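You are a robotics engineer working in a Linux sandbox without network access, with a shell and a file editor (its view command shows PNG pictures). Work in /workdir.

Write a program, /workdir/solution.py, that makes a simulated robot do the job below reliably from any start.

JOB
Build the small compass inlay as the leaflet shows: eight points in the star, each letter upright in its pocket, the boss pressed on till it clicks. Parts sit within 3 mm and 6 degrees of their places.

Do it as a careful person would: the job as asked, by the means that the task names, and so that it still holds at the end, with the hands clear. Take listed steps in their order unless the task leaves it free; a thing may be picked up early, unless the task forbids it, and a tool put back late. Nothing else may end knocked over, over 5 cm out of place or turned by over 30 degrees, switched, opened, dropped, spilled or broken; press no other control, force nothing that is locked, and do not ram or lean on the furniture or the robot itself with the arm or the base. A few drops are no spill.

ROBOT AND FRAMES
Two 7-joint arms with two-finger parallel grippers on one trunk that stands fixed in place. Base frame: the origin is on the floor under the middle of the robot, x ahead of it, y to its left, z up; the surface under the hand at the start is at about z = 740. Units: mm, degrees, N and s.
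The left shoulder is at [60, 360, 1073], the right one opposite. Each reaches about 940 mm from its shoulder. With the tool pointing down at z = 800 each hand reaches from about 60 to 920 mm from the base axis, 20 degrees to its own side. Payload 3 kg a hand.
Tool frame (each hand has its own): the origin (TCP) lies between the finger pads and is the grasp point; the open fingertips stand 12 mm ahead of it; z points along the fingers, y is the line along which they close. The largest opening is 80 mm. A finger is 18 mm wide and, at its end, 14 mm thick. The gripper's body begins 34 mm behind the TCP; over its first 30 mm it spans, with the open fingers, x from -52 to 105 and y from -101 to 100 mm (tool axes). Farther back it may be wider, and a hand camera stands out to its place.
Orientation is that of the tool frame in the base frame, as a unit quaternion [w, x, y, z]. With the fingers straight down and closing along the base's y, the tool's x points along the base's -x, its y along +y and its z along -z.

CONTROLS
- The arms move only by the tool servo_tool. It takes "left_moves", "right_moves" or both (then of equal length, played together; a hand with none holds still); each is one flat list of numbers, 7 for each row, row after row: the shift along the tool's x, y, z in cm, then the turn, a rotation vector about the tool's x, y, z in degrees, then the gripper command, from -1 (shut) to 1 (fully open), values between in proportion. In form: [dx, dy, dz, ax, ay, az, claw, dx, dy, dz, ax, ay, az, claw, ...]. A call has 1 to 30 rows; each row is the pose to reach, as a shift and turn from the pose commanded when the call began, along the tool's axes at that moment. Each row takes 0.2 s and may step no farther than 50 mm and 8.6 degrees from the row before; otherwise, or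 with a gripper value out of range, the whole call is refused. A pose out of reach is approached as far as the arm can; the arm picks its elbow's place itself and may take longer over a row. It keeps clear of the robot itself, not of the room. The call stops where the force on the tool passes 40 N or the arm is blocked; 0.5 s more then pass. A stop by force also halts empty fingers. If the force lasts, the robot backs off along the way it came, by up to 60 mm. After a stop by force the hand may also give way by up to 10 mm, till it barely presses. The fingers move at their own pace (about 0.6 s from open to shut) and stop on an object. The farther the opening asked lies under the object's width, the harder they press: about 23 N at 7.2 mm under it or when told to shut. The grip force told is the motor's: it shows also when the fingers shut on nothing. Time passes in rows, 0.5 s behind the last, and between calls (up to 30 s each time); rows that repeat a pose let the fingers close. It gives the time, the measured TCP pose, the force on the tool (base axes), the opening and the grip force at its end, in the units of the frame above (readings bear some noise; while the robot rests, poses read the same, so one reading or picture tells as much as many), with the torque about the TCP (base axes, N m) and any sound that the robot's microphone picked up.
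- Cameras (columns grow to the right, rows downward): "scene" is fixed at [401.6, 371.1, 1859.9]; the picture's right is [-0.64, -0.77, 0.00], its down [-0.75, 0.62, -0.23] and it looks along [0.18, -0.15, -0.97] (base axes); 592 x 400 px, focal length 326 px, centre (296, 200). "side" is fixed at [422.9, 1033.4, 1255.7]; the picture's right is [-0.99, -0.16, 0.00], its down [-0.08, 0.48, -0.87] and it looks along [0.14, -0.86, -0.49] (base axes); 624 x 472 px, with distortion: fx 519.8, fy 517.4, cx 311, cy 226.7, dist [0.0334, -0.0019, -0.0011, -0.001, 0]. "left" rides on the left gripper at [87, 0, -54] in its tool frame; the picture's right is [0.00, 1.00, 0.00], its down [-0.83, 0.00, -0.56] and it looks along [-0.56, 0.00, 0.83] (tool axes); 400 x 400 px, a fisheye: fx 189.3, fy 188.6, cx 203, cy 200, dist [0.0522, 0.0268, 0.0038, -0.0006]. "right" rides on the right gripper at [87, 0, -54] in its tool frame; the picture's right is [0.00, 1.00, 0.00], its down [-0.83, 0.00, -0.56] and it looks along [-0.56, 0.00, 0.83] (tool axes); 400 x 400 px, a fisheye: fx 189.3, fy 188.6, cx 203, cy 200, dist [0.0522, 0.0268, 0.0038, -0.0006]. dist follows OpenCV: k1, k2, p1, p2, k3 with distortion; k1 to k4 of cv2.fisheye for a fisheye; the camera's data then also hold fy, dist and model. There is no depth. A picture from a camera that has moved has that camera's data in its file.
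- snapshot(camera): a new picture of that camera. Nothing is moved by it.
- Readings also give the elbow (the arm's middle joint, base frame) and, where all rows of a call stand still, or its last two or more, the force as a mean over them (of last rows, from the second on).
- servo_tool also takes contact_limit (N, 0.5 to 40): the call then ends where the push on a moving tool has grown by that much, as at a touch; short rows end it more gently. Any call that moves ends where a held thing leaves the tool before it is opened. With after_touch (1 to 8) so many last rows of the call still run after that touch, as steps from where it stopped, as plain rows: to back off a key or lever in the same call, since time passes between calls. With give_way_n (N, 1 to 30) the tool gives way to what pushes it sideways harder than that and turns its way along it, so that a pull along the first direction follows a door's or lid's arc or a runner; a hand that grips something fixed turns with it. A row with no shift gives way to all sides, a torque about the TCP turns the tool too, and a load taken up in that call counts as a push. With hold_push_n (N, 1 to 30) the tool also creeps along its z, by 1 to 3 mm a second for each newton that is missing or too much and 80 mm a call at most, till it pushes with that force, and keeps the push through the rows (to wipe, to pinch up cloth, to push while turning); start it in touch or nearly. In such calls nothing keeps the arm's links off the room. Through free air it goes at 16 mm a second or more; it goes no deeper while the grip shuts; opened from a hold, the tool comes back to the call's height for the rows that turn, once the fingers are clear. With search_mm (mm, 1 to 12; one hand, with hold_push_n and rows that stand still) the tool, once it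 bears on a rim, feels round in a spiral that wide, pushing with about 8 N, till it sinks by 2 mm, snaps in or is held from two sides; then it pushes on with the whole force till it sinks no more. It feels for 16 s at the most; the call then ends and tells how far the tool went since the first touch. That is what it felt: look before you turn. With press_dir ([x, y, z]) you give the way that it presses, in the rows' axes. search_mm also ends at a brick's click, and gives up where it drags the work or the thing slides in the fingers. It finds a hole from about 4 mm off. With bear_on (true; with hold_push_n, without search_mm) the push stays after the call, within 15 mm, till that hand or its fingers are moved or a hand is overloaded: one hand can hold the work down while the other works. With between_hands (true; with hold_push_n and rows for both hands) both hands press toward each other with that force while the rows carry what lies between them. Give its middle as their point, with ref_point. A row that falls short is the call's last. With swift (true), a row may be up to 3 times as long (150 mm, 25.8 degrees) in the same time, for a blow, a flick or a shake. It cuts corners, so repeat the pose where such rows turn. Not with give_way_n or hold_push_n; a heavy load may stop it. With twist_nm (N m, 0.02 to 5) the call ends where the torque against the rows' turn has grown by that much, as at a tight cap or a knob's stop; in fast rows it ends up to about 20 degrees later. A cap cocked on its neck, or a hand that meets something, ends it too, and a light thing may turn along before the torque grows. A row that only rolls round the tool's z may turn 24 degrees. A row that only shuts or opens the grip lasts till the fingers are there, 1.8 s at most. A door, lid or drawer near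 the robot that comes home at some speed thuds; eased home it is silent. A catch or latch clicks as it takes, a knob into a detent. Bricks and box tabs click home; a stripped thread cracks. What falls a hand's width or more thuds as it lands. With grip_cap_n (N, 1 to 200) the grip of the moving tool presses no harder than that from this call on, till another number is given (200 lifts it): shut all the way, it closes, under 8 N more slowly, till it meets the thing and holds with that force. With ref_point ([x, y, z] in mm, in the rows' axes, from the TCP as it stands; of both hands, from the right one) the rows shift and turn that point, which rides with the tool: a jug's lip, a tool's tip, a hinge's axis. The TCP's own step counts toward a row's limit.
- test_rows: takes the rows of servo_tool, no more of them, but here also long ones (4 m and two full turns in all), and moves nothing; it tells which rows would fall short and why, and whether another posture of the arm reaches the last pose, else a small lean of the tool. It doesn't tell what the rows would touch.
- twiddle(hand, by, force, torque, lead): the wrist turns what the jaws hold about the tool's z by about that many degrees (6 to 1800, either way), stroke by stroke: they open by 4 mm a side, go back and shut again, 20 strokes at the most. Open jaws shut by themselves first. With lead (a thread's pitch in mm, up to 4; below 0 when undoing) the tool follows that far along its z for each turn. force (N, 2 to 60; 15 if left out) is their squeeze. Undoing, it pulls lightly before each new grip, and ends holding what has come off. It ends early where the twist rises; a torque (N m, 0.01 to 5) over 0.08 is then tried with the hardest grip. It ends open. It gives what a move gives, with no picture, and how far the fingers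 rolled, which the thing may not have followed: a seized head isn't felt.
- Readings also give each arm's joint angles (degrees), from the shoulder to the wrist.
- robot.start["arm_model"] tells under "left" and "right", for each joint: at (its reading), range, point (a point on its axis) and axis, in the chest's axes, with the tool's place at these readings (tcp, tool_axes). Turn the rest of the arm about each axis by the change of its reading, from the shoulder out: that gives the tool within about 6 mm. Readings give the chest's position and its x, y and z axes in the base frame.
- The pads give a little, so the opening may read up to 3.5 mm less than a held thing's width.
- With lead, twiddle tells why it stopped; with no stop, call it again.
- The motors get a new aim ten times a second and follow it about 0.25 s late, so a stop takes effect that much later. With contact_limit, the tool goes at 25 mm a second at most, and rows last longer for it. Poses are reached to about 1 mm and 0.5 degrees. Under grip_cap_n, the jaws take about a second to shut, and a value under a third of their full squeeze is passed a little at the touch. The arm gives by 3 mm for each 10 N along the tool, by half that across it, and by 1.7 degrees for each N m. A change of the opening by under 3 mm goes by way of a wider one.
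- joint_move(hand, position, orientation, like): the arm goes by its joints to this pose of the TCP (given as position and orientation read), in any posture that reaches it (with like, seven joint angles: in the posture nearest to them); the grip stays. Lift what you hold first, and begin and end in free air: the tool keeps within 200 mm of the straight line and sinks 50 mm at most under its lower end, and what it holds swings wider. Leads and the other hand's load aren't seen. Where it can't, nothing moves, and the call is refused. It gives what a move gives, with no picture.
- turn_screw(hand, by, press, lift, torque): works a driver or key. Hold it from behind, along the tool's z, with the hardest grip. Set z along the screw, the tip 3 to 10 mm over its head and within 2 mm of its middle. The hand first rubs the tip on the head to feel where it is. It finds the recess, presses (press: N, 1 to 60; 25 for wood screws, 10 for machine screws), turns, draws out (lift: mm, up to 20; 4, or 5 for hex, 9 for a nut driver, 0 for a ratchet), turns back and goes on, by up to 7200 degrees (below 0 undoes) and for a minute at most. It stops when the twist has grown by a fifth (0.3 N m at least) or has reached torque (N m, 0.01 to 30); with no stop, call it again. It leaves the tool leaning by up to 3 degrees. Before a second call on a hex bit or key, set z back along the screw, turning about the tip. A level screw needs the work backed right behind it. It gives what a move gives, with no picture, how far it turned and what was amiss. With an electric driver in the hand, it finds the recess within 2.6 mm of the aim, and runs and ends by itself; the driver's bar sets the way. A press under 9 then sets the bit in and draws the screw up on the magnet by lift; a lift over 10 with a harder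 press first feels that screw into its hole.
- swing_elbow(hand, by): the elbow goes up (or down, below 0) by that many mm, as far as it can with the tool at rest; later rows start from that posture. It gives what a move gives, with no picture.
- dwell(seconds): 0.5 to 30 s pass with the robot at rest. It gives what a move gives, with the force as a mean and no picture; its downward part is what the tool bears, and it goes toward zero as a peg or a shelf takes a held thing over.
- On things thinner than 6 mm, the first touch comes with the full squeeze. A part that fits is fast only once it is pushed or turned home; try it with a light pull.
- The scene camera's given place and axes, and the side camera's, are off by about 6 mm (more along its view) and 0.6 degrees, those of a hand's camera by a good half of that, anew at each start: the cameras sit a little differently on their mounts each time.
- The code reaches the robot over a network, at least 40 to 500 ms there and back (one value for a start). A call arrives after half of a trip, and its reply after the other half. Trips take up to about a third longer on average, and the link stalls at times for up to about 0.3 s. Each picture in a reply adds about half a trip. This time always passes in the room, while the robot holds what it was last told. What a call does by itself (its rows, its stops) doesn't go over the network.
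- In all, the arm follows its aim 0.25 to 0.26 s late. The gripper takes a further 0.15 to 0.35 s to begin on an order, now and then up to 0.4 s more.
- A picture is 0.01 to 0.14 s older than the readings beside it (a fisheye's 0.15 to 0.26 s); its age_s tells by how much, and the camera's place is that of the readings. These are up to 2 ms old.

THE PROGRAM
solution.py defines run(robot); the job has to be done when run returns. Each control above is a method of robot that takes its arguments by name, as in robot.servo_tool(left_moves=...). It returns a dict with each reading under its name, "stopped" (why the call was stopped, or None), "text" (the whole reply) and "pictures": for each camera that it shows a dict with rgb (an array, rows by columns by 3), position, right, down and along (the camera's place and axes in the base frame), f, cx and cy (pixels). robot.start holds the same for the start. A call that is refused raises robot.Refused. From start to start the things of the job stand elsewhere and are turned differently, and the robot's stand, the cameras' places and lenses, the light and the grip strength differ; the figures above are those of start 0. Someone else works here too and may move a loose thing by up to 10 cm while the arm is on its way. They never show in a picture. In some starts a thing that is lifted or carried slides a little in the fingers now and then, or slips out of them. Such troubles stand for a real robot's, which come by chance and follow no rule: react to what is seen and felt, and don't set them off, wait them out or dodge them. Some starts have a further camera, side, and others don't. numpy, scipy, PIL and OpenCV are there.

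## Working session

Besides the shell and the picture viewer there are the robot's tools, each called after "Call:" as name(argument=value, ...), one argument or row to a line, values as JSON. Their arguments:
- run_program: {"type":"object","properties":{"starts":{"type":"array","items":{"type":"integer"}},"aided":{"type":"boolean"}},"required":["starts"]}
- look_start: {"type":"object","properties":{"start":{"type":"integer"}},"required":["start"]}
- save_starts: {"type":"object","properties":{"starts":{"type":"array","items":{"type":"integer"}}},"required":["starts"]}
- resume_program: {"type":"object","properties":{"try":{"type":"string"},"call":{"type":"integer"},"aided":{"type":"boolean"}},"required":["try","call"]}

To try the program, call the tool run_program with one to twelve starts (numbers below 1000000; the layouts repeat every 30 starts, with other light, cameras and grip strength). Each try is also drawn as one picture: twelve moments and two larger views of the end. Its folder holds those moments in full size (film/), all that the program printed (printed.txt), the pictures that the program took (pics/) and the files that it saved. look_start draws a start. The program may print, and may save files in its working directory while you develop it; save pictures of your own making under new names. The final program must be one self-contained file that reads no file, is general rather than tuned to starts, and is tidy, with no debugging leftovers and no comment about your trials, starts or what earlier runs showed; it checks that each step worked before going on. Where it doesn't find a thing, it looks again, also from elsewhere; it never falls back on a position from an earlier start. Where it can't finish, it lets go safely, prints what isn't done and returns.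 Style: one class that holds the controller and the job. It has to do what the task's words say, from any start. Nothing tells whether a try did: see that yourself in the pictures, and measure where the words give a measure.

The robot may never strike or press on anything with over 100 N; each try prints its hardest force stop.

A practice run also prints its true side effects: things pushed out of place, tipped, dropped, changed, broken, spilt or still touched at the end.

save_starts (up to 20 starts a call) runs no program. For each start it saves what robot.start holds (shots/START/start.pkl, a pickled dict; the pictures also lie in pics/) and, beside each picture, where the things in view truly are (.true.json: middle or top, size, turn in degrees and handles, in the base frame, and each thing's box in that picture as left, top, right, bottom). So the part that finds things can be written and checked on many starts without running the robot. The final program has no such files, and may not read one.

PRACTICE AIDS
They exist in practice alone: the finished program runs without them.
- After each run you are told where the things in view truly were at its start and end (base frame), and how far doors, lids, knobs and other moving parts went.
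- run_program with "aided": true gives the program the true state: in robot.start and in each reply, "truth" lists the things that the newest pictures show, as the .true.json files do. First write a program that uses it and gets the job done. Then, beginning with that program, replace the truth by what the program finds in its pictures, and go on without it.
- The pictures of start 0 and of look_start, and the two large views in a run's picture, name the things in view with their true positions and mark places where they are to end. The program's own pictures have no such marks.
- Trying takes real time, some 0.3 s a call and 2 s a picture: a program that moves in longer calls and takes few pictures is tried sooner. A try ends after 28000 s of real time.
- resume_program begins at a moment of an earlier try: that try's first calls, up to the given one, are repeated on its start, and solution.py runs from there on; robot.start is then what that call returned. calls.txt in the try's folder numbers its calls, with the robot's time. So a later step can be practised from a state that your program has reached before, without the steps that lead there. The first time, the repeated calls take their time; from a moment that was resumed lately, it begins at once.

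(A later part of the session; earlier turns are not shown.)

```bash
cd /workdir; sed -n 1000,1477p solution.py
```

```text
        return ways

    @staticmethod
    def pair(taking, leaving):
        """The cheapest Grip that serves at both ends of a carry, with its cost."""
        best = (np.inf, None)
        for key in sorted(taking.keys() & leaving.keys()):
            (first, depth), (second, other) = taking[key], leaving[key]
            bite = min(depth, other) - 9 * np.sin(np.radians(abs(key[2])))
            cost = first + second + 0.15 * max(10 - bite, 0) + 2 * max(5.5 - bite, 0)
            if cost < best[0]:
                best = (cost, Grip(*key, max(min(depth, other), 5.0)))
        return best

    def seats(self, place):
        """The turns in which a part is right in this place, each with its grips."""
        turns = [place._replace(pose=place.pose @ level([0, 0, 0], yaw))
                 for yaw in range(0, 360, max(PERIOD[place.kind], 90))]
        return [(turned, self.grips(place.kind, self.panel @ turned.pose, ENTRY[place.kind][2])) for turned in turns]

    def rests(self, kind, near, without=None):
        """Poses on bare table round the panel at which a part can be set down, near a pose and handy for both arms."""
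        reach, free = np.abs(OUTLINE[kind]).max(), []
        spots = self.panel[:2, 3] + np.vstack([circle(205 + reach, 20), circle(265 + reach, 20, 9)])
        for x, y in spots[(spots[:, 0] > 420) & (spots[:, 0] < 800) & (abs(spots[:, 1]) < 440)]:
            spot = level([x, y, self.table + THICKNESS[kind]], 0)
            around = carry(spot, lift(np.vstack([circle(radius, 16) for radius in (5, 25, reach + 15)]), 0))
            if (self.leaflet_gap(around).min() > 50 and all(apart(spot, bad) > 45 for _, bad in self.failures[-5:])
                    and self.headroom(around, self.obstacles(spot, without), 8.0).min() > THICKNESS[kind] - 1):
                free.append(spot)
        free.sort(key=lambda spot: apart(spot, near) + 3 * max(0, *(self.distance(hand, spot) - 740 for hand in HANDS)))
        return [spot @ level([0, 0, 0], yaw) for spot in free[:4] for yaw in range(0, 360, 45)]

    def plan_direct(self, parts, seats):
        """The cheapest carry of one of these parts to a place: cost, part, Grip and place."""
        plans = [(np.inf, None, None, None)]
        for part in parts:
            taking = self.grips(part.kind, part.pose, -2.5, part)
            for place, leaving in seats:
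                cost, grip = self.pair(taking, leaving) if place.kind == part.kind else (np.inf, None)
                if grip:
                    cost += apart(part.pose, self.panel @ place.pose) / 1000 + 0.3 * (grip.hand != self.hand)
                    plans.append((cost, part, grip, place))
        return min(plans, key=lambda plan: plan[0])

    def plan_relay(self, part, seats):
        """The cheapest way to a place by a rest on the table: cost of both carries, part, first Grip and rest."""
        taking, plans = self.grips(part.kind, part.pose, -2.5, part), [(np.inf, None, None, None)]
        for rest in self.rests(part.kind, part.pose, part):
            first, grip = self.pair(taking, self.grips(part.kind, rest, 0, part))
            again = self.grips(part.kind, rest, -2.5, part)
            costs = [self.pair(again, leaving)[0] for place, leaving in seats if place.kind == part.kind]
            second = min(costs, default=0)
            plans.append((first + second + 2 + apart(part.pose, rest) / 1000, part, grip, rest))
        return min(plans, key=lambda plan: plan[0])

    # ------------------------------------------------------------------ taking bearings

    def scan_room(self):
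        """Finds the panel and the leaflet roughly, with both arms out of the scene camera's way."""
        for hand in HANDS:
            self.park(hand)
        views = [self.look(camera) for camera in ("scene", *HANDS)]
        self.panel = self.face_north(views[:1], self.spot_panel(views[:1], self.table + PANEL_HEIGHT)[0])
        self.leaflet = self.spot_leaflet(views)[1]

    def feel_table(self, hand):
        """Learns the table's height from a touch on the panel's ring."""
        spots = [self.panel @ level([x, y, FINGERTIP], 0) for x, y in circle(POCKET_RADIUS, 4, 45)]
        spot = min(spots, key=lambda spot: self.distance(hand, spot))
        contact = tool(spot[:3, 3], self.bearing(hand, spot))
        self.travel(hand, shifted(contact, 25 * UP), 0)
        if self.touch(hand, shifted(contact, -15 * UP)):
            self.push(hand, 3)
            self.table = self.pose(hand)[2, 3] - FINGERTIP - PANEL_HEIGHT
            self.panel = at_height(self.panel, self.table + PANEL_HEIGHT)

    def calibrate(self, hand):
        """Learns from views of the panel where it lies and where the hand's camera sits."""
        for _ in range(5):
            views = [self.overlook(hand, self.panel, 160)]
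            rough, score = self.spot_panel(views, self.table + PANEL_HEIGHT)
            if score < 0.4:
                self.scan_room()
                continue
            self.panel = rough
            if hand == HANDS[0]:
                self.feel_table(hand)
            middle = self.inwards(hand, self.panel, max(self.distance(hand, self.panel) - 720, 0))
            views += [self.overlook(hand, shifted(middle, (x, y * SIDE[hand], 0)), *stance)
                      for x, y, *stance in CALIBRATION]
            self.panel, misfit = self.fit_mount(hand, views, self.face_north(views, self.panel))
            if misfit < 0.6:
                return
            self.mount[hand] = self.nominal_mount[hand]
        raise RuntimeError(f"the {hand} camera got no steady view of the panel")

    def track_panel(self, view, guess):
        """Takes the panel's pose from a picture, if that shows it near the guess."""
        covers = [(place.kind, guess @ place.pose) for place in self.seated.values()]
        covers += [(self.held.kind, view["tool"] @ self.held.pose)] if self.held else []
        bare = self.without(view, [carry(pose, corners(kind)) for kind, pose in covers])
        pose, support = self.fit([bare], EDGES["panel"], guess, LEVEL, COARSE)
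        shown = self.visible_edges(bare, EDGES["panel"], pose)
        found = support > 0.6 and abs(pose - guess)[2, 3] < 3 and len(shown) > 60
        if found:
            view["panel"], self.panel = pose, at_height(levelled(pose), self.table + PANEL_HEIGHT)
        return found

    def find_panel(self):
        """Looks for the panel from above, from one side after another; returns the picture that shows it."""
        for yaw in (0, -60, 40, -120):
            view = self.overlook(self.hand_for(self.panel), self.panel, 110 if self.held else 160, yaw)
            rough, score = self.spot_panel([view], self.table + PANEL_HEIGHT)
            if self.track_panel(view, self.panel) or self.track_panel(view, self.face_north([view], rough)):
                return view
            if score > 0.4:
                self.panel = self.face_north([view], rough)
            elif not self.held:
                self.scan_room()
        raise RuntimeError("the panel is not to be seen")

    def revisit(self, before):
        """A new picture of the panel from the stance of an earlier one, with a map of what has changed."""
        stance = inv(levelled(at_height(before["panel"], self.panel[2, 3]))) @ before["tool"]
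        self.travel(before["hand"], self.panel @ stance, 80)
        view = self.look(before["hand"])
        if not self.track_panel(view, self.panel):
            raise RuntimeError("the panel has moved")
        return dict(view, change=self.changes(before, view))

    def search(self, where):
        """Looks from several sides at what lies near a pose, till no part is missing."""
        for stances in SEARCHES:
            views = [self.overlook(self.hand_for(where), where, *stance) for stance in stances]
            if not any(self.track_panel(view, self.panel) for view in views):
                self.find_panel()
            self.forget_gone(views)
            if apart(where, self.panel) < 280:
                self.inspect(PLACES)
                views += [self.revisit(view) for view in self.album if self.incomplete()]
            self.find_fallen(views, where)
            self.take_stock(views)
            if not self.incomplete():
                return

    def survey(self):
        """Looks over the table on both sides of the panel, more closely each time, till no part is missing."""
        for height, yaw, xs, ys in SURVEYS:
            if self.incomplete():
                views = [self.overlook(hand, level([x, self.panel[1, 3] + SIDE[hand] * y, 0], 0), height, yaw)
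                         for hand in sorted(HANDS, key=lambda hand: hand != self.hand) for y in ys for x in xs]
                self.forget_gone(views)
                self.take_stock(views)
        if self.incomplete() and self.landings:
            self.search(self.landings[-1])

    def measure(self, views, place):
        """The part that lies in or nearly in a place, if the pictures show one there."""
        seat, found = self.panel @ place.pose, []
        for rise, slack in itertools.product((0, 5, 10), (LEVEL, FREE)):
            part = self.sighting(views, place.kind, shifted(seat, rise * UP), slack, COARSE[2:], TOP_EDGES)
            flush = slack == LEVEL and abs(part.pose - seat)[2, 3] < 2.5
            if part.doubt < 0.9 and flush and self.lies_in(part, place, 4):
                return part
            found.append(part)
        part = min(found, key=lambda part: part.doubt)
        return part if part.doubt < 0.9 and self.lies_in(part, place, 12) else None

    # ------------------------------------------------------------------ handling parts

    def forget(self, part):
        self.loose = [other for other in self.loose if other is not part]

    def pick(self, part, grip):
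        hand, kind, relative, askew = grip.hand, part.kind, grip_pose(*grip[1:]), not self.on_table(part)
        hover = shifted(upper_face(kind, part.pose) @ relative @ frame(-20 * UP), 30 * UP)
        self.travel(hand, hover, GRIP_WIDTH[kind] + 2 * FINGER_ROOM)
        self.forget(part)
        slack = FREE if tilt_of(part.pose) > 0.5 else FLAT
        part = self.sighting([self.look(hand)] + part.views * askew, kind, part.pose, slack, COARSE[1:])
        if part.doubt > 0.9 and (part.support < 0.75 or part.doubt > 1.5):
            raise RuntimeError(f"the {kind} part is not where it was seen")
        goal = upper_face(kind, part.pose) @ relative
        self.approach(hand, shifted(goal, (grip.depth + 3 + 10 * askew) * UP))
        if not self.touch(hand, goal, 4.0, 2.0):
            self.settle(hand, goal)
        elif (self.pose(hand) - goal)[2, 3] > askew * (grip.depth - 4):
            self.fail(hand, goal, f"a finger met something beside the {kind} part")
        self.move(hand, self.aim[hand], rest=5, opening=0)
        if not -2.5 < self.reading[hand + "_width"] - GRIP_WIDTH[kind] < 2.5 + 8 * askew:
            self.fail(hand, goal, f"the fingers missed the {kind} part")
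        in_hand = inv(self.pose(hand)) @ part.pose
        in_hand[1, 3] = 0
        if not askew:
            view = self.look(hand)
            pose, support = self.fit([view], EDGES[kind], view["tool"] @ in_hand, FLAT, COARSE[2:])
            if support < 0.5:
                self.fail(hand, goal, f"the {kind} part does not sit in the fingers as meant")
            in_hand = inv(view["tool"]) @ pose
        self.held = SimpleNamespace(kind=kind, pose=in_hand, grip=grip, askew=askew)

    def track_held(self, view):
        """Follows the held part if the picture shows that it has slid in the fingers."""
        edges, before = EDGES[self.held.kind], view["tool"] @ self.held.pose
        pose, support = self.fit([view], edges, before, FLAT, FINE)
        if support < 0.6 or apart(pose, before) > 1.3 or abs(yaw_of(inv(before) @ pose)) > 2:
            guesses = [view["tool"] @ frame([0, 0, sink], turn("y", tilt)) @ self.held.pose
                       for sink in (0, 4) for tilt in (0, -8, 8)]
            fits = [self.fit([view], edges, guess, HELD, COARSE[2:], self.held.pose[:3, :3]) for guess in guesses]
            pose, support = max(fits, key=lambda fit: fit[1])
        if support < 0.5:
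            raise RuntimeError(f"the {self.held.kind} part has slid in the fingers")
        self.held.pose = inv(view["tool"]) @ pose

    def let_go(self):
        """Opens the fingers just enough, and rises."""
        hand, self.held = self.hand, None
        opening = np.clip(self.reading[hand + "_width"] + FINGER_ROOM, self.opening[hand], 80)
        self.move(hand, self.aim[hand], rest=4, opening=opening)
        self.move(hand, self.raised(self.aim[hand]), step=12)

    def set_down(self, rest):
        kind, askew, goal = self.held.kind, self.held.askew, rest @ grip_pose(*self.held.grip[1:])
        self.travel(self.hand, self.raised(goal))
        self.touch(self.hand, shifted(goal, -6 * UP), 3.0, 2.0)
        if (self.pose(self.hand) - goal)[2, 3] > 8 + 20 * askew:
            self.fail(self.hand, rest, f"something is in the way of setting the {kind} part down")
        self.let_go()
        self.landings.append(rest)
        if not askew:
            self.loose.append(SimpleNamespace(kind=kind, pose=rest, views=[]))

    def put_away(self):
        """Sets the held part down on the nearest free spot that this grip can reach."""
        grip, now = self.held.grip, self.aim[self.hand]

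        def cost(rest):
            ways = self.grips(self.held.kind, rest, 0)
            return ways.get(grip[:3], (np.inf,))[0] + norm(rotvec(inv(now) @ rest @ grip_pose(*grip[1:]))) / 200

        rest = min(self.rests(self.held.kind, now), key=cost, default=None)
        if rest is None:
            raise RuntimeError(f"there is no free spot for the {self.held.kind} part")
        self.set_down(rest)

    def turn_over(self):
        """Passes the held part to the other hand, which takes it from the opposite side, fingertips to fingertips."""
        held, taker, thickness = self.held, OTHER[self.hand], THICKNESS[self.held.kind]
        offer = tool([500, 0, self.table + 150], 90 * SIDE[self.hand], 90)
        facing = frame((2 * FINGERTIP + TIP_GAP) * UP, turn("x", 180))
        self.travel(self.hand, offer)
        self.settle(self.hand, offer)
        try:
            if self.route(taker, offer @ facing @ frame(-50 * UP), GRIP_WIDTH[held.kind] + 2 * FINGER_ROOM):
                self.settle(taker, offer @ facing @ frame(-20 * UP))
                self.touch(taker, offer @ facing)
                self.move(taker, self.aim[taker], rest=5, opening=0)
            if abs(self.reading[taker + "_width"] - GRIP_WIDTH[held.kind]) > 3:
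                raise RuntimeError(f"the {taker} hand got no hold of the {held.kind} part")
            self.hand, held.pose = taker, facing @ held.pose
            held.grip = Grip(taker, (180 - held.grip.yaw) % 360, 0, thickness - held.grip.depth - TIP_GAP)
        finally:
            free = OTHER[self.hand]
            self.move(free, self.aim[free], rest=4, opening=80)
            self.move(free, self.aim[free] @ frame(-80 * UP), step=10)
            self.park(free)

    def insert(self, place):
        """Brings the held part into its place; the first touch tells whether it has gone in or stands on a rim."""
        hand, (outwards, entry, _) = self.hand, ENTRY[place.kind]

        def tool_at(y, z):
            return self.panel @ place.pose @ level([0, y, z], 0) @ inv(self.held.pose)

        def is_in():
            return self.clicked if place.kind == "boss" else (self.pose(hand) - tool_at(0, 0))[2, 3] < RECESS - 2.2

        for _ in range(5):
            if self.strain(hand, tool_at(0, 0)) == np.inf:
                raise RuntimeError(f"the place of the {place.name} is out of reach with this grip")
            self.travel(hand, self.raised(tool_at(0, 0)))
            view = self.look(hand)
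            self.track_held(view)
            if not self.track_panel(view, self.panel):
                self.find_panel()
                continue
            self.approach(hand, tool_at(outwards, entry + 3))
            self.touch(hand, tool_at(outwards, 2.5))
            for _ in range(2):
                if not is_in():
                    self.push(hand, 20 if place.kind == "boss" else 8, search_mm=4)
            if is_in() and place.kind == "cream":
                self.touch(hand, tool_at(3, 2.5), 2.0, 1.0)
            if is_in() and self.track_panel(self.look(hand), self.panel):
                return self.let_go()
        self.fail(hand, tool_at(0, 0), f"the {place.name} did not go in")

    def drag(self, spot, way, force, by_heel=False):
        """Lays the shut fingertips, or only their rear edge, on a spot and draws what lies there along the way."""
        spot = level(spot[:3, 3], azimuth(way) if by_heel else self.bearing(self.hand_for(spot), spot))
        ways = self.grips(LETTERS[0] if by_heel else "boss", spot, GRIP_DEPTH)
        if not ways:
            raise RuntimeError("a part lies out of reach")
        hand, yaw, lean = min(ways, key=lambda key: ways[key][0] + self.distance(key[0], spot) / 1000
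                              + (by_heel and key[1] in (90, 270)))
        tips = fingertips(grip_pose(yaw, lean, 0), 0)
        heel = tips[tips[:, 2] < 0.5, 0].min() if by_heel else 0
        contact = spot @ frame([-heel, 0, 0]) @ grip_pose(yaw, lean, 0)
        self.travel(hand, shifted(contact, 25 * UP), 0)
        self.approach(hand, shifted(contact, 6 * UP))
        if self.touch(hand, shifted(contact, -4 * UP)):
            self.push(hand, force)
            self.push(hand, force, way)
        self.move(hand, shifted(self.aim[hand], 25 * UP), step=10)

    def topple(self, part):
        """Rolls a part that stands on its side over, onto its back if there is room for that.

        Pressed just beyond the middle of its top, it tips rather than slides."""
        self.forget(part)
        points, obstacles = carry(part.pose, corners(part.kind)), self.obstacles(part.pose)
        ridge = np.r_[points[points[:, 2] > points[:, 2].max() - 4, :2].mean(axis=0), points[:, 2].max()]
        back = -heading(azimuth(part.pose[:3, 2]))
        room = [round(self.headroom(ridge + np.outer((25, 45), way), obstacles, 14.0).min()) for way in (back, -back)]
        way = back if room[0] >= room[1] else -back
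        self.drag(frame(ridge + 1.5 * way), 27 * way, 4, by_heel=True)

    def draw_clear(self, part):
        """Draws a part that is hard to grip to a freer spot within easy reach."""
        self.forget(part)
        face, obstacles = upper_face(part.kind, part.pose), self.obstacles(part.pose)

        def merit(way):
            lane = face[:3, 3] + np.linspace(0.3, 1, 4)[:, None] * way
            gaps = [outside(outline, carry(inverse, lane)) for outline, inverse, _ in obstacles]
            gaps = np.min(gaps + [self.leaflet_gap(lane)], axis=0)
            distance = min(self.distance(hand, shifted(face, way)) for hand in HANDS)
            return np.minimum(gaps, 60).mean() - max(distance - 770, 420 - distance, 0) / 2 - norm(way) / 20

        self.drawn.append(face)
        self.drag(face, max(lift(np.vstack([circle(50, 16), circle(100, 16)]), 0), key=merit), 4)
        self.search(self.aim[self.hand])

    # ------------------------------------------------------------------ the job

    def inspect(self, places):
        """Looks at these places from two sides and presses home what lies nearly right; returns the pictures."""
        for attempt, yaws in enumerate(((0, -90), (-130, -40), (30, -60))):
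            views = [self.overlook(self.hand_for(self.panel), self.panel, 150, yaw) for yaw in yaws]
            if not all(self.track_panel(view, self.panel) for view in views):
                raise RuntimeError("the panel has moved")
            doubtful = []
            for place, part in [(place, self.measure(views, place)) for place in places]:
                right = part and self.lies_in(part, place, SNUG if attempt < 2 else TOLERANCE)
                if right and (place.kind != "boss" or self.clicked):
                    self.seated[place.name] = place
                elif attempt < 2 and (self.press_home(part, place) if part else place.name in self.seated):
                    doubtful.append(place)
                else:
                    self.seated.pop(place.name, None)
                    self.adopt([part] if part else [])
            if not doubtful:
                return views
            places = doubtful

    def press_home(self, part, place):
        """Presses on a part and draws it into its place, if it lies nearly enough right for that."""
        offset = inv(self.panel @ place.pose) @ part.pose
        limit = TOLERANCE if place.kind == "boss" else 8
        if norm(offset[:2, 3]) > limit or abs(wrap(yaw_of(offset), PERIOD[part.kind])) > 6:
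            return False
        if place.kind == "boss":
            self.drag(shifted(part.pose, DOME * UP), np.zeros(3), 30)
        else:
            self.drag(part.pose, (self.panel @ place.pose - part.pose)[:3, 3] * (1, 1, 0), 6)
        return True

    def recover(self):
        """Empties the hand, and finds out afresh how everything lies near it."""
        if self.held:
            self.find_panel()
            self.put_away()
        else:
            self.let_go()
        where = self.aim[self.hand]
        self.loose = [part for part in self.loose if self.on_table(part) and apart(part.pose, where) > 30]
        self.search(where)

    def fetch(self, parts, seats):
        """Picks up the handiest of these parts and returns its place, or shifts one to where it is easier to take."""
        plan = self.plan_direct(parts, seats)
        if plan[0] > 4:
            plan = min([plan] + [self.plan_relay(part, seats) for part in parts], key=lambda plan: plan[0])
        cost, part, grip, goal = plan
        if cost > 7 and (awkward := [part for part in parts if self.needs_drawing(part, cost)]):
            return self.draw_clear(awkward[0])
        if cost == np.inf:
            raise RuntimeError(f"there is no way to bring the {parts[0].kind} part to its place")
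        self.pick(part, grip)
        return goal if isinstance(goal, Place) else self.set_down(goal)

    def rescue(self, part):
        """Brings a part that has fallen badly one step nearer to lying face up on the table."""
        depth = THICKNESS[part.kind] / 2 - 1.5
        ways = self.grips(part.kind, part.pose, -2.5, part)
        upright = {key: way for key, way in ways.items() if key[2] == 0 and way[1] >= depth}
        cost, grip = self.pair(upright, upright)
        if tilt_of(part.pose) > 45:
            self.topple(part)
        elif part.pose[2, 2] < -0.995 and cost < 6:
            self.pick(part, grip._replace(depth=depth))
            self.turn_over()
        else:
            self.fetch([part], [])
        if self.held or self.incomplete():
            self.recover()

    def advance(self, step):
        """Does the next useful thing for a step of the leaflet."""
        places = [place for place in step if place.name not in self.seated]
        kinds = {place.kind for place in places}
        if not any(part.kind in kinds for part in self.loose):
            self.survey()
        if strays := [part for part in self.loose if not self.on_table(part)]:
            return self.rescue(strays[0])
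        parts = [part for part in self.loose if part.kind in kinds]
        if not parts:
            raise RuntimeError(f"no {places[0].kind} part is to be seen")
        if place := self.fetch(parts, [seat for place in places for seat in self.seats(place)]):
            self.insert(place)
            self.seated[place.name] = place
            meant = list(self.seated.values())
            views = self.inspect([place] if len(places) > 1 else meant)
            if len(self.seated) < len(meant):
                raise RuntimeError(f"not all lies right after the {place.name}")
            if not self.incomplete():
                self.album = views

    def needs_drawing(self, part, cost):
        """Whether a part lies so badly that it is better drawn aside first; the boss's dome gives little hold."""
        taking = self.grips(part.kind, part.pose, -2.5, part)
        stubborn = part.kind == "boss" or within(part.pose[:3, 3], self.drawn, 10)
        return cost == np.inf if stubborn else self.pair(taking, taking)[0] > 5

    def open_step(self):
        return next((step for step in STEPS if any(place.name not in self.seated for place in step)), None)

    def get_ready(self):
        self.scan_room()
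        for hand in HANDS:
            self.calibrate(hand)
        self.album = self.inspect([])

    def build(self):
        troubles, unsure, most, idle = (RuntimeError, self.robot.Refused), False, 0, 0
        while idle < PATIENCE and (unsure or self.open_step()):
            try:
                if not self.album:
                    self.get_ready()
                elif unsure:
                    self.recover()
                else:
                    self.advance(self.open_step())
                unsure = False
            except troubles as trouble:
                print(f"Looking again: {trouble}.")
                unsure = True
            most, idle = (len(self.seated), 0) if len(self.seated) > most else (most, idle + 1)
        for action in [self.put_away] * bool(self.held) + [self.let_go, lambda: self.park(self.hand)]:
            with contextlib.suppress(*troubles):
                action()
        missing = [place.name for place in PLACES if place.name not in self.seated]
        print(f"Not in place: {', '.join(missing)}." if missing else "The compass is built.")


def run(robot):
    CompassInlay(robot).build()
```

Call:
run_program(
  starts=[3000,3001,3002,3005,3006,3008,3009,3012,3013,3014],
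)

```text
start 3000: the program ran to its end; ended at 1010 s after 446 calls; force stops 1, the hardest at 40 N; side effects: none; picture: runs/033_start3000/film.png
truly, at the start (base frame, mm): routed inlay panel middle [633.0, 165.0, 762.0], turned -86.0 degrees; cream compass point middle [603.0, 594.0, 750.0], turned -77.0 degrees; cream compass point middle [439.0, -194.0, 750.0], turned -179.0 degrees; cream compass point middle [666.0, -64.0, 750.0], turned -66.0 degrees; cream compass point middle [617.0, 411.0, 750.0], turned -147.0 degrees; orange compass point middle [612.0, -333.0, 750.0], turned -23.0 degrees; orange compass point middle [487.0, 471.0, 750.0], turned 154.0 degrees; orange compass point middle [636.0, -163.0, 750.0], turned 82.0 degrees; orange compass point middle [780.0, 377.0, 750.0], turned 89.0 degrees; north letter tile middle [792.0, -149.0, 750.0], turned 168.0 degrees; east letter tile middle [722.0, 451.0, 750.0], turned -42.0 degrees; south letter tile middle [857.0, 478.0, 750.0], turned -137.0 degrees; west letter tile middle [509.0, -89.0, 750.0], turned -150.0 degrees; brass center boss middle [769.0, -89.0, 750.0], turned -167.0 degrees; black clamp knob middle [603.0, 685.0, 751.0], turned 90.0 degrees; white stain well middle [683.0, 690.0, 758.0], turned -90.0 degrees
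truly, at the end (base frame, mm): routed inlay panel middle [632.0, 164.0, 762.0], turned -86.0 degrees; cream compass point middle [615.0, 220.0, 765.0], turned 4.0 degrees; cream compass point middle [560.0, 159.0, 765.0], turned 94.0 degrees; cream compass point middle [622.0, 106.0, 765.0], turned -176.0 degrees; cream compass point middle [675.0, 167.0, 765.0], turned -86.0 degrees; orange compass point middle [661.0, 125.0, 765.0], turned -131.0 degrees; orange compass point middle [574.0, 202.0, 765.0], turned 49.0 degrees; orange compass point middle [579.0, 120.0, 765.0], turned 139.0 degrees; orange compass point middle [656.0, 207.0, 765.0], turned -41.0 degrees; north letter tile middle [748.0, 172.0, 765.0], turned 94.0 degrees; east letter tile middle [627.0, 33.0, 765.0], turned -86.0 degrees; south letter tile middle [488.0, 154.0, 765.0], turned 94.0 degrees; west letter tile middle [609.0, 293.0, 765.0], turned -86.0 degrees; brass center boss middle [618.0, 163.0, 785.0], turned 114.0 degrees; sample box left lid wing middle [478.0, -642.0, 741.0], turned to 0.0 degrees (shut 90.0, open 0.0); sample box lid flap middle [603.0, -544.0, 741.0], turned to 0.0 degrees (shut 90.0, open 0.0)
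truly, parts that move: sample box left lid wing turns from 90 (shut) to 0 (open) degrees: 0 at the start, 0 to 0 on the way, 0 at the end; sample box lid flap turns from 90 (shut) to 0 (open) degrees: 0 at the start, 0 to 0 on the way, 0 at the end; sample box lid turns from 90 (shut) to 0 (open) degrees: 0 at the start, 0 to 0 on the way, 0 at the end
The compass is built.

start 3001: the program ran to its end; ended at 959 s after 455 calls; force stops 0; side effects: none; picture: runs/033_start3001/film.png
truly, at the start (base frame, mm): routed inlay panel middle [728.0, 32.0, 762.0], turned -90.0 degrees; cream compass point middle [804.0, 516.0, 750.0], turned -54.0 degrees; cream compass point middle [902.0, -348.0, 750.0], turned 70.0 degrees; cream compass point middle [654.0, -350.0, 750.0], turned -89.0 degrees; cream compass point middle [891.0, 346.0, 750.0], turned -80.0 degrees; orange compass point middle [791.0, -230.0, 750.0], turned -154.0 degrees; orange compass point middle [657.0, 382.0, 750.0], turned -63.0 degrees; orange compass point middle [699.0, -260.0, 750.0], turned 26.0 degrees; orange compass point middle [874.0, 238.0, 750.0], turned -93.0 degrees; north letter tile middle [476.0, -367.0, 750.0], turned 106.0 degrees; east letter tile middle [519.0, 482.0, 750.0], turned 85.0 degrees; south letter tile middle [661.0, 287.0, 750.0], turned -169.0 degrees; west letter tile middle [452.0, -193.0, 750.0], turned 85.0 degrees; brass center boss middle [696.0, -487.0, 750.0], turned -57.0 degrees
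truly, at the end (base frame, mm): routed inlay panel middle [728.0, 32.0, 762.0], turned -90.0 degrees; cream compass point middle [714.0, 88.0, 765.0], turned 0.0 degrees; cream compass point middle [715.0, -26.0, 765.0], turned -180.0 degrees; cream compass point middle [658.0, 32.0, 765.0], turned 90.0 degrees; cream compass point middle [772.0, 32.0, 765.0], turned -89.0 degrees; orange compass point middle [756.0, -9.0, 765.0], turned -135.0 degrees; orange compass point middle [673.0, 73.0, 765.0], turned 45.0 degrees; orange compass point middle [674.0, -9.0, 765.0], turned 135.0 degrees; orange compass point middle [755.0, 72.0, 765.0], turned -45.0 degrees; north letter tile middle [844.0, 33.0, 765.0], turned -90.0 degrees; east letter tile middle [715.0, -98.0, 765.0], turned -90.0 degrees; south letter tile middle [585.0, 31.0, 765.0], turned 91.0 degrees; west letter tile middle [713.0, 162.0, 765.0], turned -90.0 degrees; brass center boss middle [714.0, 32.0, 785.0], turned -148.0 degrees; black clamp knob middle [653.0, 585.0, 751.0], turned 90.0 degrees; sample box left lid wing middle [528.0, -742.0, 741.0], turned to 0.0 degrees (shut 90.0, open 0.0)
truly, parts that move: sample box left lid wing turns from 90 (shut) to 0 (open) degrees: 0 at the start, 0 to 0 on the way, 0 at the end; sample box lid flap turns from 90 (shut) to 0 (open) degrees: 0 at the start, 0 to 0 on the way, 0 at the end; sample box right lid wing turns from 90 (shut) to 0 (open) degrees: 0 at the start, 0 to 0 on the way, 0 at the end; sample box lid turns from 90 (shut) to 0 (open) degrees: 0 at the start, 0 to 0 on the way, 0 at the end
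The compass is built.

start 3002: the program ran to its end; ended at 1224 s after 550 calls; force stops 1, the hardest at 40 N; side effects: none; picture: runs/033_start3002/film.png
truly, at the start (base frame, mm): routed inlay panel middle [697.0, -15.0, 762.0], turned -90.0 degrees; cream compass point middle [524.0, 407.0, 750.0], turned -53.0 degrees; cream compass point middle [700.0, -268.0, 750.0], turned 13.0 degrees; cream compass point middle [549.0, -238.0, 750.0], turned 100.0 degrees; cream compass point middle [650.0, 262.0, 750.0], turned 60.0 degrees; orange compass point middle [821.0, -241.0, 750.0], turned -52.0 degrees; orange compass point middle [668.0, 457.0, 750.0], turned 17.0 degrees; orange compass point middle [388.0, -286.0, 750.0], turned 99.0 degrees; orange compass point middle [853.0, 403.0, 750.0], turned -23.0 degrees; north letter tile middle [592.0, -360.0, 750.0], turned -34.0 degrees; east letter tile middle [483.0, 88.0, 750.0], turned -134.0 degrees; south letter tile middle [782.0, 271.0, 750.0], turned -5.0 degrees; west letter tile middle [818.0, -352.0, 750.0], turned -47.0 degrees; brass center boss middle [473.0, -388.0, 750.0], turned 122.0 degrees
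truly, at the end (base frame, mm): routed inlay panel middle [696.0, -15.0, 762.0], turned -90.0 degrees; cream compass point middle [625.0, -15.0, 765.0], turned 89.0 degrees; cream compass point middle [682.0, -72.0, 765.0], turned -180.0 degrees; cream compass point middle [739.0, -16.0, 765.0], turned -89.0 degrees; cream compass point middle [682.0, 41.0, 765.0], turned -1.0 degrees; orange compass point middle [722.0, -56.0, 765.0], turned -135.0 degrees; orange compass point middle [641.0, 26.0, 765.0], turned 44.0 degrees; orange compass point middle [641.0, -56.0, 765.0], turned 135.0 degrees; orange compass point middle [723.0, 24.0, 765.0], turned -45.0 degrees; north letter tile middle [812.0, -16.0, 765.0], turned 90.0 degrees; east letter tile middle [680.0, -146.0, 765.0], turned -90.0 degrees; south letter tile middle [552.0, -14.0, 765.0], turned -91.0 degrees; west letter tile middle [682.0, 114.0, 765.0], turned -90.0 degrees; brass center boss middle [682.0, -15.0, 785.0], turned 33.0 degrees; black clamp knob middle [603.0, 535.0, 751.0], turned 90.0 degrees; black clamp knob middle [603.0, 615.0, 751.0], turned 90.0 degrees
truly, parts that move: sample box lid flap turns from 90 (shut) to 0 (open) degrees: 0 at the start, 0 to 0 on the way, 0 at the end; sample box left lid wing turns from 90 (shut) to 0 (open) degrees: 0 at the start, 0 to 0 on the way, 0 at the end
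Looking again: the S part left the fingers.
Looking again: the hand met something on its way down.
The compass is built.

start 3005: the program ran to its end; ended at 866 s after 393 calls; force stops 1, the hardest at 40 N; side effects: none; picture: runs/033_start3005/film.png
truly, at the start (base frame, mm): routed inlay panel middle [674.0, 32.0, 762.0], turned -93.0 degrees; cream compass point middle [693.0, 477.0, 750.0], turned 111.0 degrees; cream compass point middle [730.0, -320.0, 750.0], turned 174.0 degrees; cream compass point middle [536.0, -199.0, 750.0], turned 80.0 degrees; cream compass point middle [697.0, 384.0, 750.0], turned -72.0 degrees; orange compass point middle [915.0, -327.0, 750.0], turned -118.0 degrees; orange compass point middle [851.0, 353.0, 750.0], turned 9.0 degrees; orange compass point middle [815.0, -201.0, 750.0], turned 1.0 degrees; orange compass point middle [771.0, 261.0, 750.0], turned -85.0 degrees; north letter tile middle [598.0, -479.0, 750.0], turned -118.0 degrees; east letter tile middle [457.0, 199.0, 750.0], turned -13.0 degrees; south letter tile middle [602.0, 244.0, 750.0], turned -171.0 degrees; west letter tile middle [636.0, -315.0, 750.0], turned -136.0 degrees; brass center boss middle [662.0, -201.0, 750.0], turned -117.0 degrees; leaflet middle [991.0, 22.0, 873.0], turned -92.0 degrees
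truly, at the end (base frame, mm): routed inlay panel middle [673.0, 31.0, 762.0], turned -93.0 degrees; cream compass point middle [718.0, 29.0, 765.0], turned -93.0 degrees; cream compass point middle [603.0, 35.0, 765.0], turned 87.0 degrees; cream compass point middle [656.0, -24.0, 765.0], turned 177.0 degrees; cream compass point middle [662.0, 89.0, 765.0], turned -3.0 degrees; orange compass point middle [616.0, -8.0, 765.0], turned 132.0 degrees; orange compass point middle [622.0, 74.0, 765.0], turned 42.0 degrees; orange compass point middle [698.0, -10.0, 765.0], turned -138.0 degrees; orange compass point middle [702.0, 71.0, 765.0], turned -48.0 degrees; north letter tile middle [789.0, 26.0, 765.0], turned 87.0 degrees; east letter tile middle [653.0, -98.0, 765.0], turned -92.0 degrees; south letter tile middle [529.0, 38.0, 765.0], turned 87.0 degrees; west letter tile middle [665.0, 162.0, 765.0], turned -93.0 degrees; brass center boss middle [659.0, 32.0, 785.0], turned 150.0 degrees; black clamp knob middle [603.0, 585.0, 751.0], turned 90.0 degrees; sample box lid flap middle [603.0, -644.0, 741.0], turned to 0.0 degrees (shut 90.0, open 0.0)
truly, parts that move: sample box lid flap turns from 90 (shut) to 0 (open) degrees: 0 at the start, 0 to 0 on the way, 0 at the end; sample box left lid wing turns from 90 (shut) to 0 (open) degrees: 0 at the start, 0 to 0 on the way, 0 at the end; sample box lid turns from 90 (shut) to 0 (open) degrees: 0 at the start, 0 to 0 on the way, 0 at the end
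The compass is built.

start 3006: the program ran to its end; ended at 711 s after 286 calls; force stops 1, the hardest at 40 N; side effects: none; picture: runs/033_start3006/film.png
truly, at the start (base frame, mm): routed inlay panel middle [716.0, 117.0, 762.0], turned -92.0 degrees; cream compass point middle [441.0, 317.0, 750.0], turned -8.0 degrees; cream compass point middle [906.0, -286.0, 750.0], turned -152.0 degrees; cream compass point middle [843.0, -154.0, 750.0], turned 99.0 degrees; cream compass point middle [872.0, 362.0, 750.0], turned -174.0 degrees; orange compass point middle [719.0, -99.0, 750.0], turned -73.0 degrees; orange compass point middle [666.0, 413.0, 750.0], turned -72.0 degrees; orange compass point middle [707.0, -210.0, 750.0], turned 132.0 degrees; orange compass point middle [785.0, 360.0, 750.0], turned -40.0 degrees; north letter tile middle [519.0, -220.0, 750.0], turned -167.0 degrees; east letter tile middle [684.0, 490.0, 750.0], turned 103.0 degrees; south letter tile middle [804.0, 441.0, 750.0], turned 177.0 degrees; west letter tile middle [576.0, -274.0, 750.0], turned 13.0 degrees; brass center boss middle [557.0, -104.0, 750.0], turned 43.0 degrees
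truly, at the end (base frame, mm): routed inlay panel middle [716.0, 117.0, 762.0], turned -92.0 degrees; cream compass point middle [644.0, 119.0, 765.0], turned 88.0 degrees; cream compass point middle [761.0, 115.0, 765.0], turned -92.0 degrees; cream compass point middle [701.0, 60.0, 765.0], turned 178.0 degrees; cream compass point middle [953.0, 380.0, 750.0], turned 172.0 degrees; orange compass point middle [719.0, -99.0, 750.0], turned -73.0 degrees; orange compass point middle [666.0, 413.0, 750.0], turned -72.0 degrees; orange compass point middle [707.0, -210.0, 750.0], turned 132.0 degrees; orange compass point middle [785.0, 360.0, 750.0], turned -40.0 degrees; north letter tile middle [519.0, -220.0, 750.0], turned -167.0 degrees; east letter tile middle [684.0, 490.0, 750.0], turned 103.0 degrees; south letter tile middle [804.0, 441.0, 750.0], turned 177.0 degrees; west letter tile middle [576.0, -274.0, 750.0], turned 13.0 degrees; brass center boss middle [557.0, -104.0, 750.0], turned 43.0 degrees; sample box left lid wing middle [527.0, -642.0, 741.0], turned to 0.0 degrees (shut 90.0, open 0.0); sample box lid flap middle [653.0, -544.0, 741.0], turned to 0.0 degrees (shut 90.0, open 0.0)
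truly, parts that move: sample box lid flap turns from 90 (shut) to 0 (open) degrees: 0 at the start, 0 to 0 on the way, 0 at the end; sample box left lid wing turns from 90 (shut) to 0 (open) degrees: 0 at the start, 0 to 0 on the way, 0 at the end; sample box right lid wing turns from 90 (shut) to 0 (open) degrees: 0 at the start, 0 to 0 on the way, 0 at the end
Looking again: the fingers missed the cream part.
Looking again: a part lies out of reach.
Looking again: a part lies out of reach.
Looking again: a part lies out of reach.
Looking again: a part lies out of reach.
Looking again: a part lies out of reach.
Looking again: a part lies out of reach.
Looking again: a part lies out of reach.
Looking again: a part lies out of reach.
Looking again: a part lies out of reach.
Looking again: a part lies out of reach.
Not in place: west point, north-east point, south-east point, south-west point, north-west point, letter N, letter E, letter S, letter W, boss.

start 3008: the program ran to its end; ended at 790 s after 406 calls; force stops 0; side effects: none; picture: runs/033_start3008/film.png
truly, at the start (base frame, mm): routed inlay panel middle [697.0, 135.0, 762.0], turned -90.0 degrees; cream compass point middle [464.0, 387.0, 750.0], turned 179.0 degrees; cream compass point middle [748.0, -63.0, 750.0], turned 93.0 degrees; cream compass point middle [566.0, -381.0, 750.0], turned 152.0 degrees; cream compass point middle [758.0, 407.0, 750.0], turned -89.0 degrees; orange compass point middle [779.0, -232.0, 750.0], turned -107.0 degrees; orange compass point middle [488.0, 572.0, 750.0], turned -117.0 degrees; orange compass point middle [417.0, -82.0, 750.0], turned 44.0 degrees; orange compass point middle [627.0, 372.0, 750.0], turned -28.0 degrees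; north letter tile middle [662.0, -104.0, 750.0], turned 85.0 degrees; east letter tile middle [656.0, 461.0, 750.0], turned 107.0 degrees; south letter tile middle [548.0, 370.0, 750.0], turned -15.0 degrees; west letter tile middle [655.0, -216.0, 750.0], turned 94.0 degrees; brass center boss middle [648.0, -295.0, 750.0], turned 173.0 degrees
truly, at the end (base frame, mm): routed inlay panel middle [696.0, 135.0, 762.0], turned -90.0 degrees; cream compass point middle [682.0, 192.0, 765.0], turned 1.0 degrees; cream compass point middle [682.0, 79.0, 765.0], turned -180.0 degrees; cream compass point middle [624.0, 135.0, 765.0], turned 90.0 degrees; cream compass point middle [739.0, 134.0, 765.0], turned -89.0 degrees; orange compass point middle [724.0, 94.0, 765.0], turned -135.0 degrees; orange compass point middle [723.0, 175.0, 765.0], turned -44.0 degrees; orange compass point middle [641.0, 94.0, 765.0], turned 136.0 degrees; orange compass point middle [641.0, 176.0, 765.0], turned 45.0 degrees; north letter tile middle [813.0, 135.0, 765.0], turned 90.0 degrees; east letter tile middle [683.0, 5.0, 765.0], turned -90.0 degrees; south letter tile middle [552.0, 135.0, 765.0], turned 90.0 degrees; west letter tile middle [683.0, 265.0, 765.0], turned -90.0 degrees; brass center boss middle [682.0, 135.0, 785.0], turned 88.0 degrees; sample box left lid wing middle [478.0, -642.0, 741.0], turned to 0.0 degrees (shut 90.0, open 0.0); sample box lid flap middle [603.0, -544.0, 741.0], turned to 0.0 degrees (shut 90.0, open 0.0)
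truly, parts that move: sample box left lid wing turns from 90 (shut) to 0 (open) degrees: 0 at the start, 0 to 0 on the way, 0 at the end; sample box lid flap turns from 90 (shut) to 0 (open) degrees: 0 at the start, 0 to 0 on the way, 0 at the end; sample box lid turns from 90 (shut) to 0 (open) degrees: 0 at the start, 0 to 0 on the way, 0 at the end
Looking again: the fingers missed the orange part.
The compass is built.

start 3009: the program ran to its end; ended at 822 s after 390 calls; force stops 0; side effects: none; picture: runs/033_start3009/film.png
truly, at the start (base frame, mm): routed inlay panel middle [697.0, 35.0, 762.0], turned -90.0 degrees; cream compass point middle [477.0, 256.0, 750.0], turned -171.0 degrees; cream compass point middle [712.0, -234.0, 750.0], turned 171.0 degrees; cream compass point middle [618.0, -203.0, 750.0], turned 91.0 degrees; cream compass point middle [666.0, 337.0, 750.0], turned -85.0 degrees; orange compass point middle [833.0, -334.0, 750.0], turned -124.0 degrees; orange compass point middle [545.0, 410.0, 750.0], turned 77.0 degrees; orange compass point middle [627.0, -459.0, 750.0], turned 133.0 degrees; orange compass point middle [820.0, 239.0, 750.0], turned -82.0 degrees; north letter tile middle [785.0, -199.0, 750.0], turned -155.0 degrees; east letter tile middle [833.0, 310.0, 750.0], turned 1.0 degrees; south letter tile middle [634.0, 456.0, 750.0], turned 52.0 degrees; west letter tile middle [726.0, -337.0, 750.0], turned 3.0 degrees; brass center boss middle [573.0, -297.0, 750.0], turned 157.0 degrees
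truly, at the end (base frame, mm): routed inlay panel middle [697.0, 35.0, 762.0], turned -90.0 degrees; cream compass point middle [627.0, 34.0, 765.0], turned 90.0 degrees; cream compass point middle [741.0, 35.0, 765.0], turned -90.0 degrees; cream compass point middle [683.0, -22.0, 765.0], turned 180.0 degrees; cream compass point middle [683.0, 93.0, 765.0], turned 0.0 degrees; orange compass point middle [724.0, -6.0, 765.0], turned -135.0 degrees; orange compass point middle [642.0, 74.0, 765.0], turned 45.0 degrees; orange compass point middle [643.0, -6.0, 765.0], turned 135.0 degrees; orange compass point middle [724.0, 75.0, 765.0], turned -45.0 degrees; north letter tile middle [813.0, 35.0, 765.0], turned 91.0 degrees; east letter tile middle [683.0, -95.0, 765.0], turned -90.0 degrees; south letter tile middle [553.0, 35.0, 765.0], turned -90.0 degrees; west letter tile middle [683.0, 165.0, 765.0], turned -90.0 degrees; brass center boss middle [683.0, 35.0, 785.0], turned 66.0 degrees; black clamp knob middle [603.0, 585.0, 751.0], turned 90.0 degrees; sample box lid flap middle [603.0, -644.0, 741.0], turned to 0.0 degrees (shut 90.0, open 0.0)
truly, parts that move: sample box lid flap turns from 90 (shut) to 0 (open) degrees: 0 at the start, 0 to 0 on the way, 0 at the end; sample box left lid wing turns from 90 (shut) to 0 (open) degrees: 0 at the start, 0 to 0 on the way, 0 at the end; sample box lid turns from 90 (shut) to 0 (open) degrees: 0 at the start, 0 to 0 on the way, 0 at the end
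The compass is built.

start 3012: the program ran to its end; ended at 914 s after 428 calls; force stops 1, the hardest at 40 N; side effects: none; picture: runs/033_start3012/film.png
truly, at the start (base frame, mm): routed inlay panel middle [698.0, -6.0, 762.0], turned -90.0 degrees; cream compass point middle [605.0, 211.0, 750.0], turned -82.0 degrees; cream compass point middle [748.0, -467.0, 750.0], turned 7.0 degrees; cream compass point middle [619.0, -231.0, 750.0], turned -124.0 degrees; cream compass point middle [825.0, 271.0, 750.0], turned -21.0 degrees; orange compass point middle [820.0, -214.0, 750.0], turned -101.0 degrees; orange compass point middle [496.0, 344.0, 750.0], turned 9.0 degrees; orange compass point middle [511.0, -490.0, 750.0], turned 159.0 degrees; orange compass point middle [831.0, 398.0, 750.0], turned -67.0 degrees; north letter tile middle [716.0, -232.0, 750.0], turned -56.0 degrees; east letter tile middle [697.0, 383.0, 750.0], turned -27.0 degrees; south letter tile middle [448.0, 124.0, 750.0], turned -12.0 degrees; west letter tile middle [889.0, -337.0, 750.0], turned -18.0 degrees; brass center boss middle [587.0, -438.0, 750.0], turned -15.0 degrees; black clamp knob middle [603.0, 535.0, 751.0], turned 90.0 degrees
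truly, at the end (base frame, mm): routed inlay panel middle [697.0, -6.0, 762.0], turned -90.0 degrees; cream compass point middle [684.0, 50.0, 765.0], turned 0.0 degrees; cream compass point middle [627.0, -5.0, 765.0], turned 90.0 degrees; cream compass point middle [684.0, -63.0, 765.0], turned 180.0 degrees; cream compass point middle [739.0, -6.0, 765.0], turned -90.0 degrees; orange compass point middle [725.0, -48.0, 765.0], turned -135.0 degrees; orange compass point middle [643.0, 35.0, 765.0], turned 45.0 degrees; orange compass point middle [643.0, -47.0, 765.0], turned 134.0 degrees; orange compass point middle [725.0, 35.0, 765.0], turned -45.0 degrees; north letter tile middle [813.0, -7.0, 765.0], turned 90.0 degrees; east letter tile middle [683.0, -137.0, 765.0], turned -90.0 degrees; south letter tile middle [554.0, -5.0, 765.0], turned 90.0 degrees; west letter tile middle [685.0, 123.0, 765.0], turned -90.0 degrees; brass center boss middle [683.0, -6.0, 785.0], turned -102.0 degrees; black clamp knob middle [603.0, 535.0, 751.0], turned 90.0 degrees; black clamp knob middle [603.0, 615.0, 751.0], turned 90.0 degrees
truly, parts that move: sample box lid flap turns from 90 (shut) to 0 (open) degrees: 0 at the start, 0 to 0 on the way, 0 at the end; sample box left lid wing turns from 90 (shut) to 0 (open) degrees: 0 at the start, 0 to 0 on the way, 0 at the end; sample box right lid wing turns from 90 (shut) to 0 (open) degrees: 0 at the start, 0 to 0 on the way, 0 at the end
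Looking again: the W part is not where it was seen.
The compass is built.

start 3013: the program ran to its end; ended at 922 s after 446 calls; force stops 0; side effects: none; picture: runs/033_start3013/film.png
truly, at the start (base frame, mm): routed inlay panel middle [702.0, 139.0, 762.0], turned -90.0 degrees; cream compass point middle [417.0, 401.0, 750.0], turned 172.0 degrees; cream compass point middle [792.0, -380.0, 750.0], turned -56.0 degrees; cream compass point middle [620.0, -120.0, 750.0], turned 59.0 degrees; cream compass point middle [816.0, 533.0, 750.0], turned -71.0 degrees; orange compass point middle [738.0, -92.0, 750.0], turned -65.0 degrees; orange compass point middle [606.0, 427.0, 750.0], turned 11.0 degrees; orange compass point middle [645.0, -340.0, 750.0], turned 116.0 degrees; orange compass point middle [710.0, 373.0, 750.0], turned 102.0 degrees; north letter tile middle [851.0, -191.0, 750.0], turned 179.0 degrees; east letter tile middle [496.0, 435.0, 750.0], turned -150.0 degrees; south letter tile middle [706.0, 476.0, 750.0], turned -78.0 degrees; west letter tile middle [545.0, -355.0, 750.0], turned -11.0 degrees; brass center boss middle [762.0, -173.0, 750.0], turned -81.0 degrees; sample box lid flap middle [603.0, -544.0, 741.0], turned to 0.0 degrees (shut 90.0, open 0.0)
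truly, at the end (base frame, mm): routed inlay panel middle [702.0, 139.0, 762.0], turned -90.0 degrees; cream compass point middle [631.0, 139.0, 765.0], turned 90.0 degrees; cream compass point middle [745.0, 139.0, 765.0], turned -90.0 degrees; cream compass point middle [687.0, 82.0, 765.0], turned -180.0 degrees; cream compass point middle [689.0, 197.0, 765.0], turned 0.0 degrees; orange compass point middle [647.0, 98.0, 765.0], turned 135.0 degrees; orange compass point middle [647.0, 180.0, 765.0], turned 45.0 degrees; orange compass point middle [729.0, 97.0, 765.0], turned -135.0 degrees; orange compass point middle [730.0, 180.0, 765.0], turned -45.0 degrees; north letter tile middle [819.0, 138.0, 765.0], turned -90.0 degrees; east letter tile middle [688.0, 9.0, 765.0], turned -91.0 degrees; south letter tile middle [558.0, 139.0, 765.0], turned -91.0 degrees; west letter tile middle [690.0, 269.0, 765.0], turned -90.0 degrees; brass center boss middle [688.0, 139.0, 785.0], turned 45.0 degrees; sample box left lid wing middle [478.0, -642.0, 741.0], turned to 0.0 degrees (shut 90.0, open 0.0); sample box lid flap middle [603.0, -544.0, 741.0], turned to 0.0 degrees (shut 90.0, open 0.0)
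truly, parts that move: sample box lid flap turns from 90 (shut) to 0 (open) degrees: 0 at the start, 0 to 0 on the way, 0 at the end; sample box left lid wing turns from 90 (shut) to 0 (open) degrees: 0 at the start, 0 to 0 on the way, 0 at the end; sample box right lid wing turns from 90 (shut) to 0 (open) degrees: 0 at the start, 0 to 0 on the way, 0 at the end; sample box lid turns from 90 (shut) to 0 (open) degrees: 0 at the start, 0 to 0 on the way, 0 at the end
Looking again: the orange part left the fingers.
Looking again: the boss part is not where it was seen.
The compass is built.

start 3014: the program ran to its end; ended at 940 s after 476 calls; force stops 0; side effects: none; picture: runs/033_start3014/film.png
truly, at the start (base frame, mm): routed inlay panel middle [697.0, 85.0, 762.0], turned -90.0 degrees; cream compass point middle [633.0, 428.0, 750.0], turned 23.0 degrees; cream compass point middle [652.0, -193.0, 750.0], turned 62.0 degrees; cream compass point middle [758.0, -207.0, 750.0], turned -155.0 degrees; cream compass point middle [437.0, 274.0, 750.0], turned -176.0 degrees; orange compass point middle [430.0, -150.0, 750.0], turned -126.0 degrees; orange compass point middle [392.0, 467.0, 750.0], turned 83.0 degrees; orange compass point middle [760.0, -364.0, 750.0], turned 127.0 degrees; orange compass point middle [828.0, 363.0, 750.0], turned -125.0 degrees; north letter tile middle [554.0, -393.0, 750.0], turned -77.0 degrees; east letter tile middle [641.0, 322.0, 750.0], turned 154.0 degrees; south letter tile middle [857.0, 444.0, 750.0], turned -3.0 degrees; west letter tile middle [783.0, -116.0, 750.0], turned -91.0 degrees; brass center boss middle [892.0, -206.0, 750.0], turned -7.0 degrees; sample box lid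 flap middle [603.0, -594.0, 741.0], turned to 0.0 degrees (shut 90.0, open 0.0); leaflet middle [993.0, 60.0, 873.0], turned -89.0 degrees
truly, at the end (base frame, mm): routed inlay panel middle [697.0, 85.0, 762.0], turned -90.0 degrees; cream compass point middle [683.0, 142.0, 765.0], turned 0.0 degrees; cream compass point middle [683.0, 28.0, 765.0], turned -180.0 degrees; cream compass point middle [741.0, 85.0, 765.0], turned -90.0 degrees; cream compass point middle [625.0, 85.0, 765.0], turned 90.0 degrees; orange compass point middle [642.0, 44.0, 765.0], turned 135.0 degrees; orange compass point middle [643.0, 126.0, 765.0], turned 45.0 degrees; orange compass point middle [724.0, 44.0, 765.0], turned -135.0 degrees; orange compass point middle [724.0, 125.0, 765.0], turned -45.0 degrees; north letter tile middle [813.0, 86.0, 765.0], turned -90.0 degrees; east letter tile middle [683.0, -45.0, 765.0], turned -90.0 degrees; south letter tile middle [552.0, 85.0, 765.0], turned -90.0 degrees; west letter tile middle [683.0, 215.0, 765.0], turned -90.0 degrees; brass center boss middle [683.0, 85.0, 785.0], turned -8.0 degrees; sample box left lid wing middle [478.0, -692.0, 741.0], turned to 0.0 degrees (shut 90.0, open 0.0); sample box lid flap middle [603.0, -594.0, 741.0], turned to 0.0 degrees (shut 90.0, open 0.0)
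truly, parts that move: sample box lid flap turns from 90 (shut) to 0 (open) degrees: 0 at the start, 0 to 0 on the way, 0 at the end; sample box left lid wing turns from 90 (shut) to 0 (open) degrees: 0 at the start, 0 to 0 on the way, 0 at the end; sample box right lid wing turns from 90 (shut) to 0 (open) degrees: 0 at the start, 0 to 0 on the way, 0 at the end; sample box lid turns from 90 (shut) to 0 (open) degrees: 0 at the start, 0 to 0 on the way, 0 at the end
The compass is built.
```

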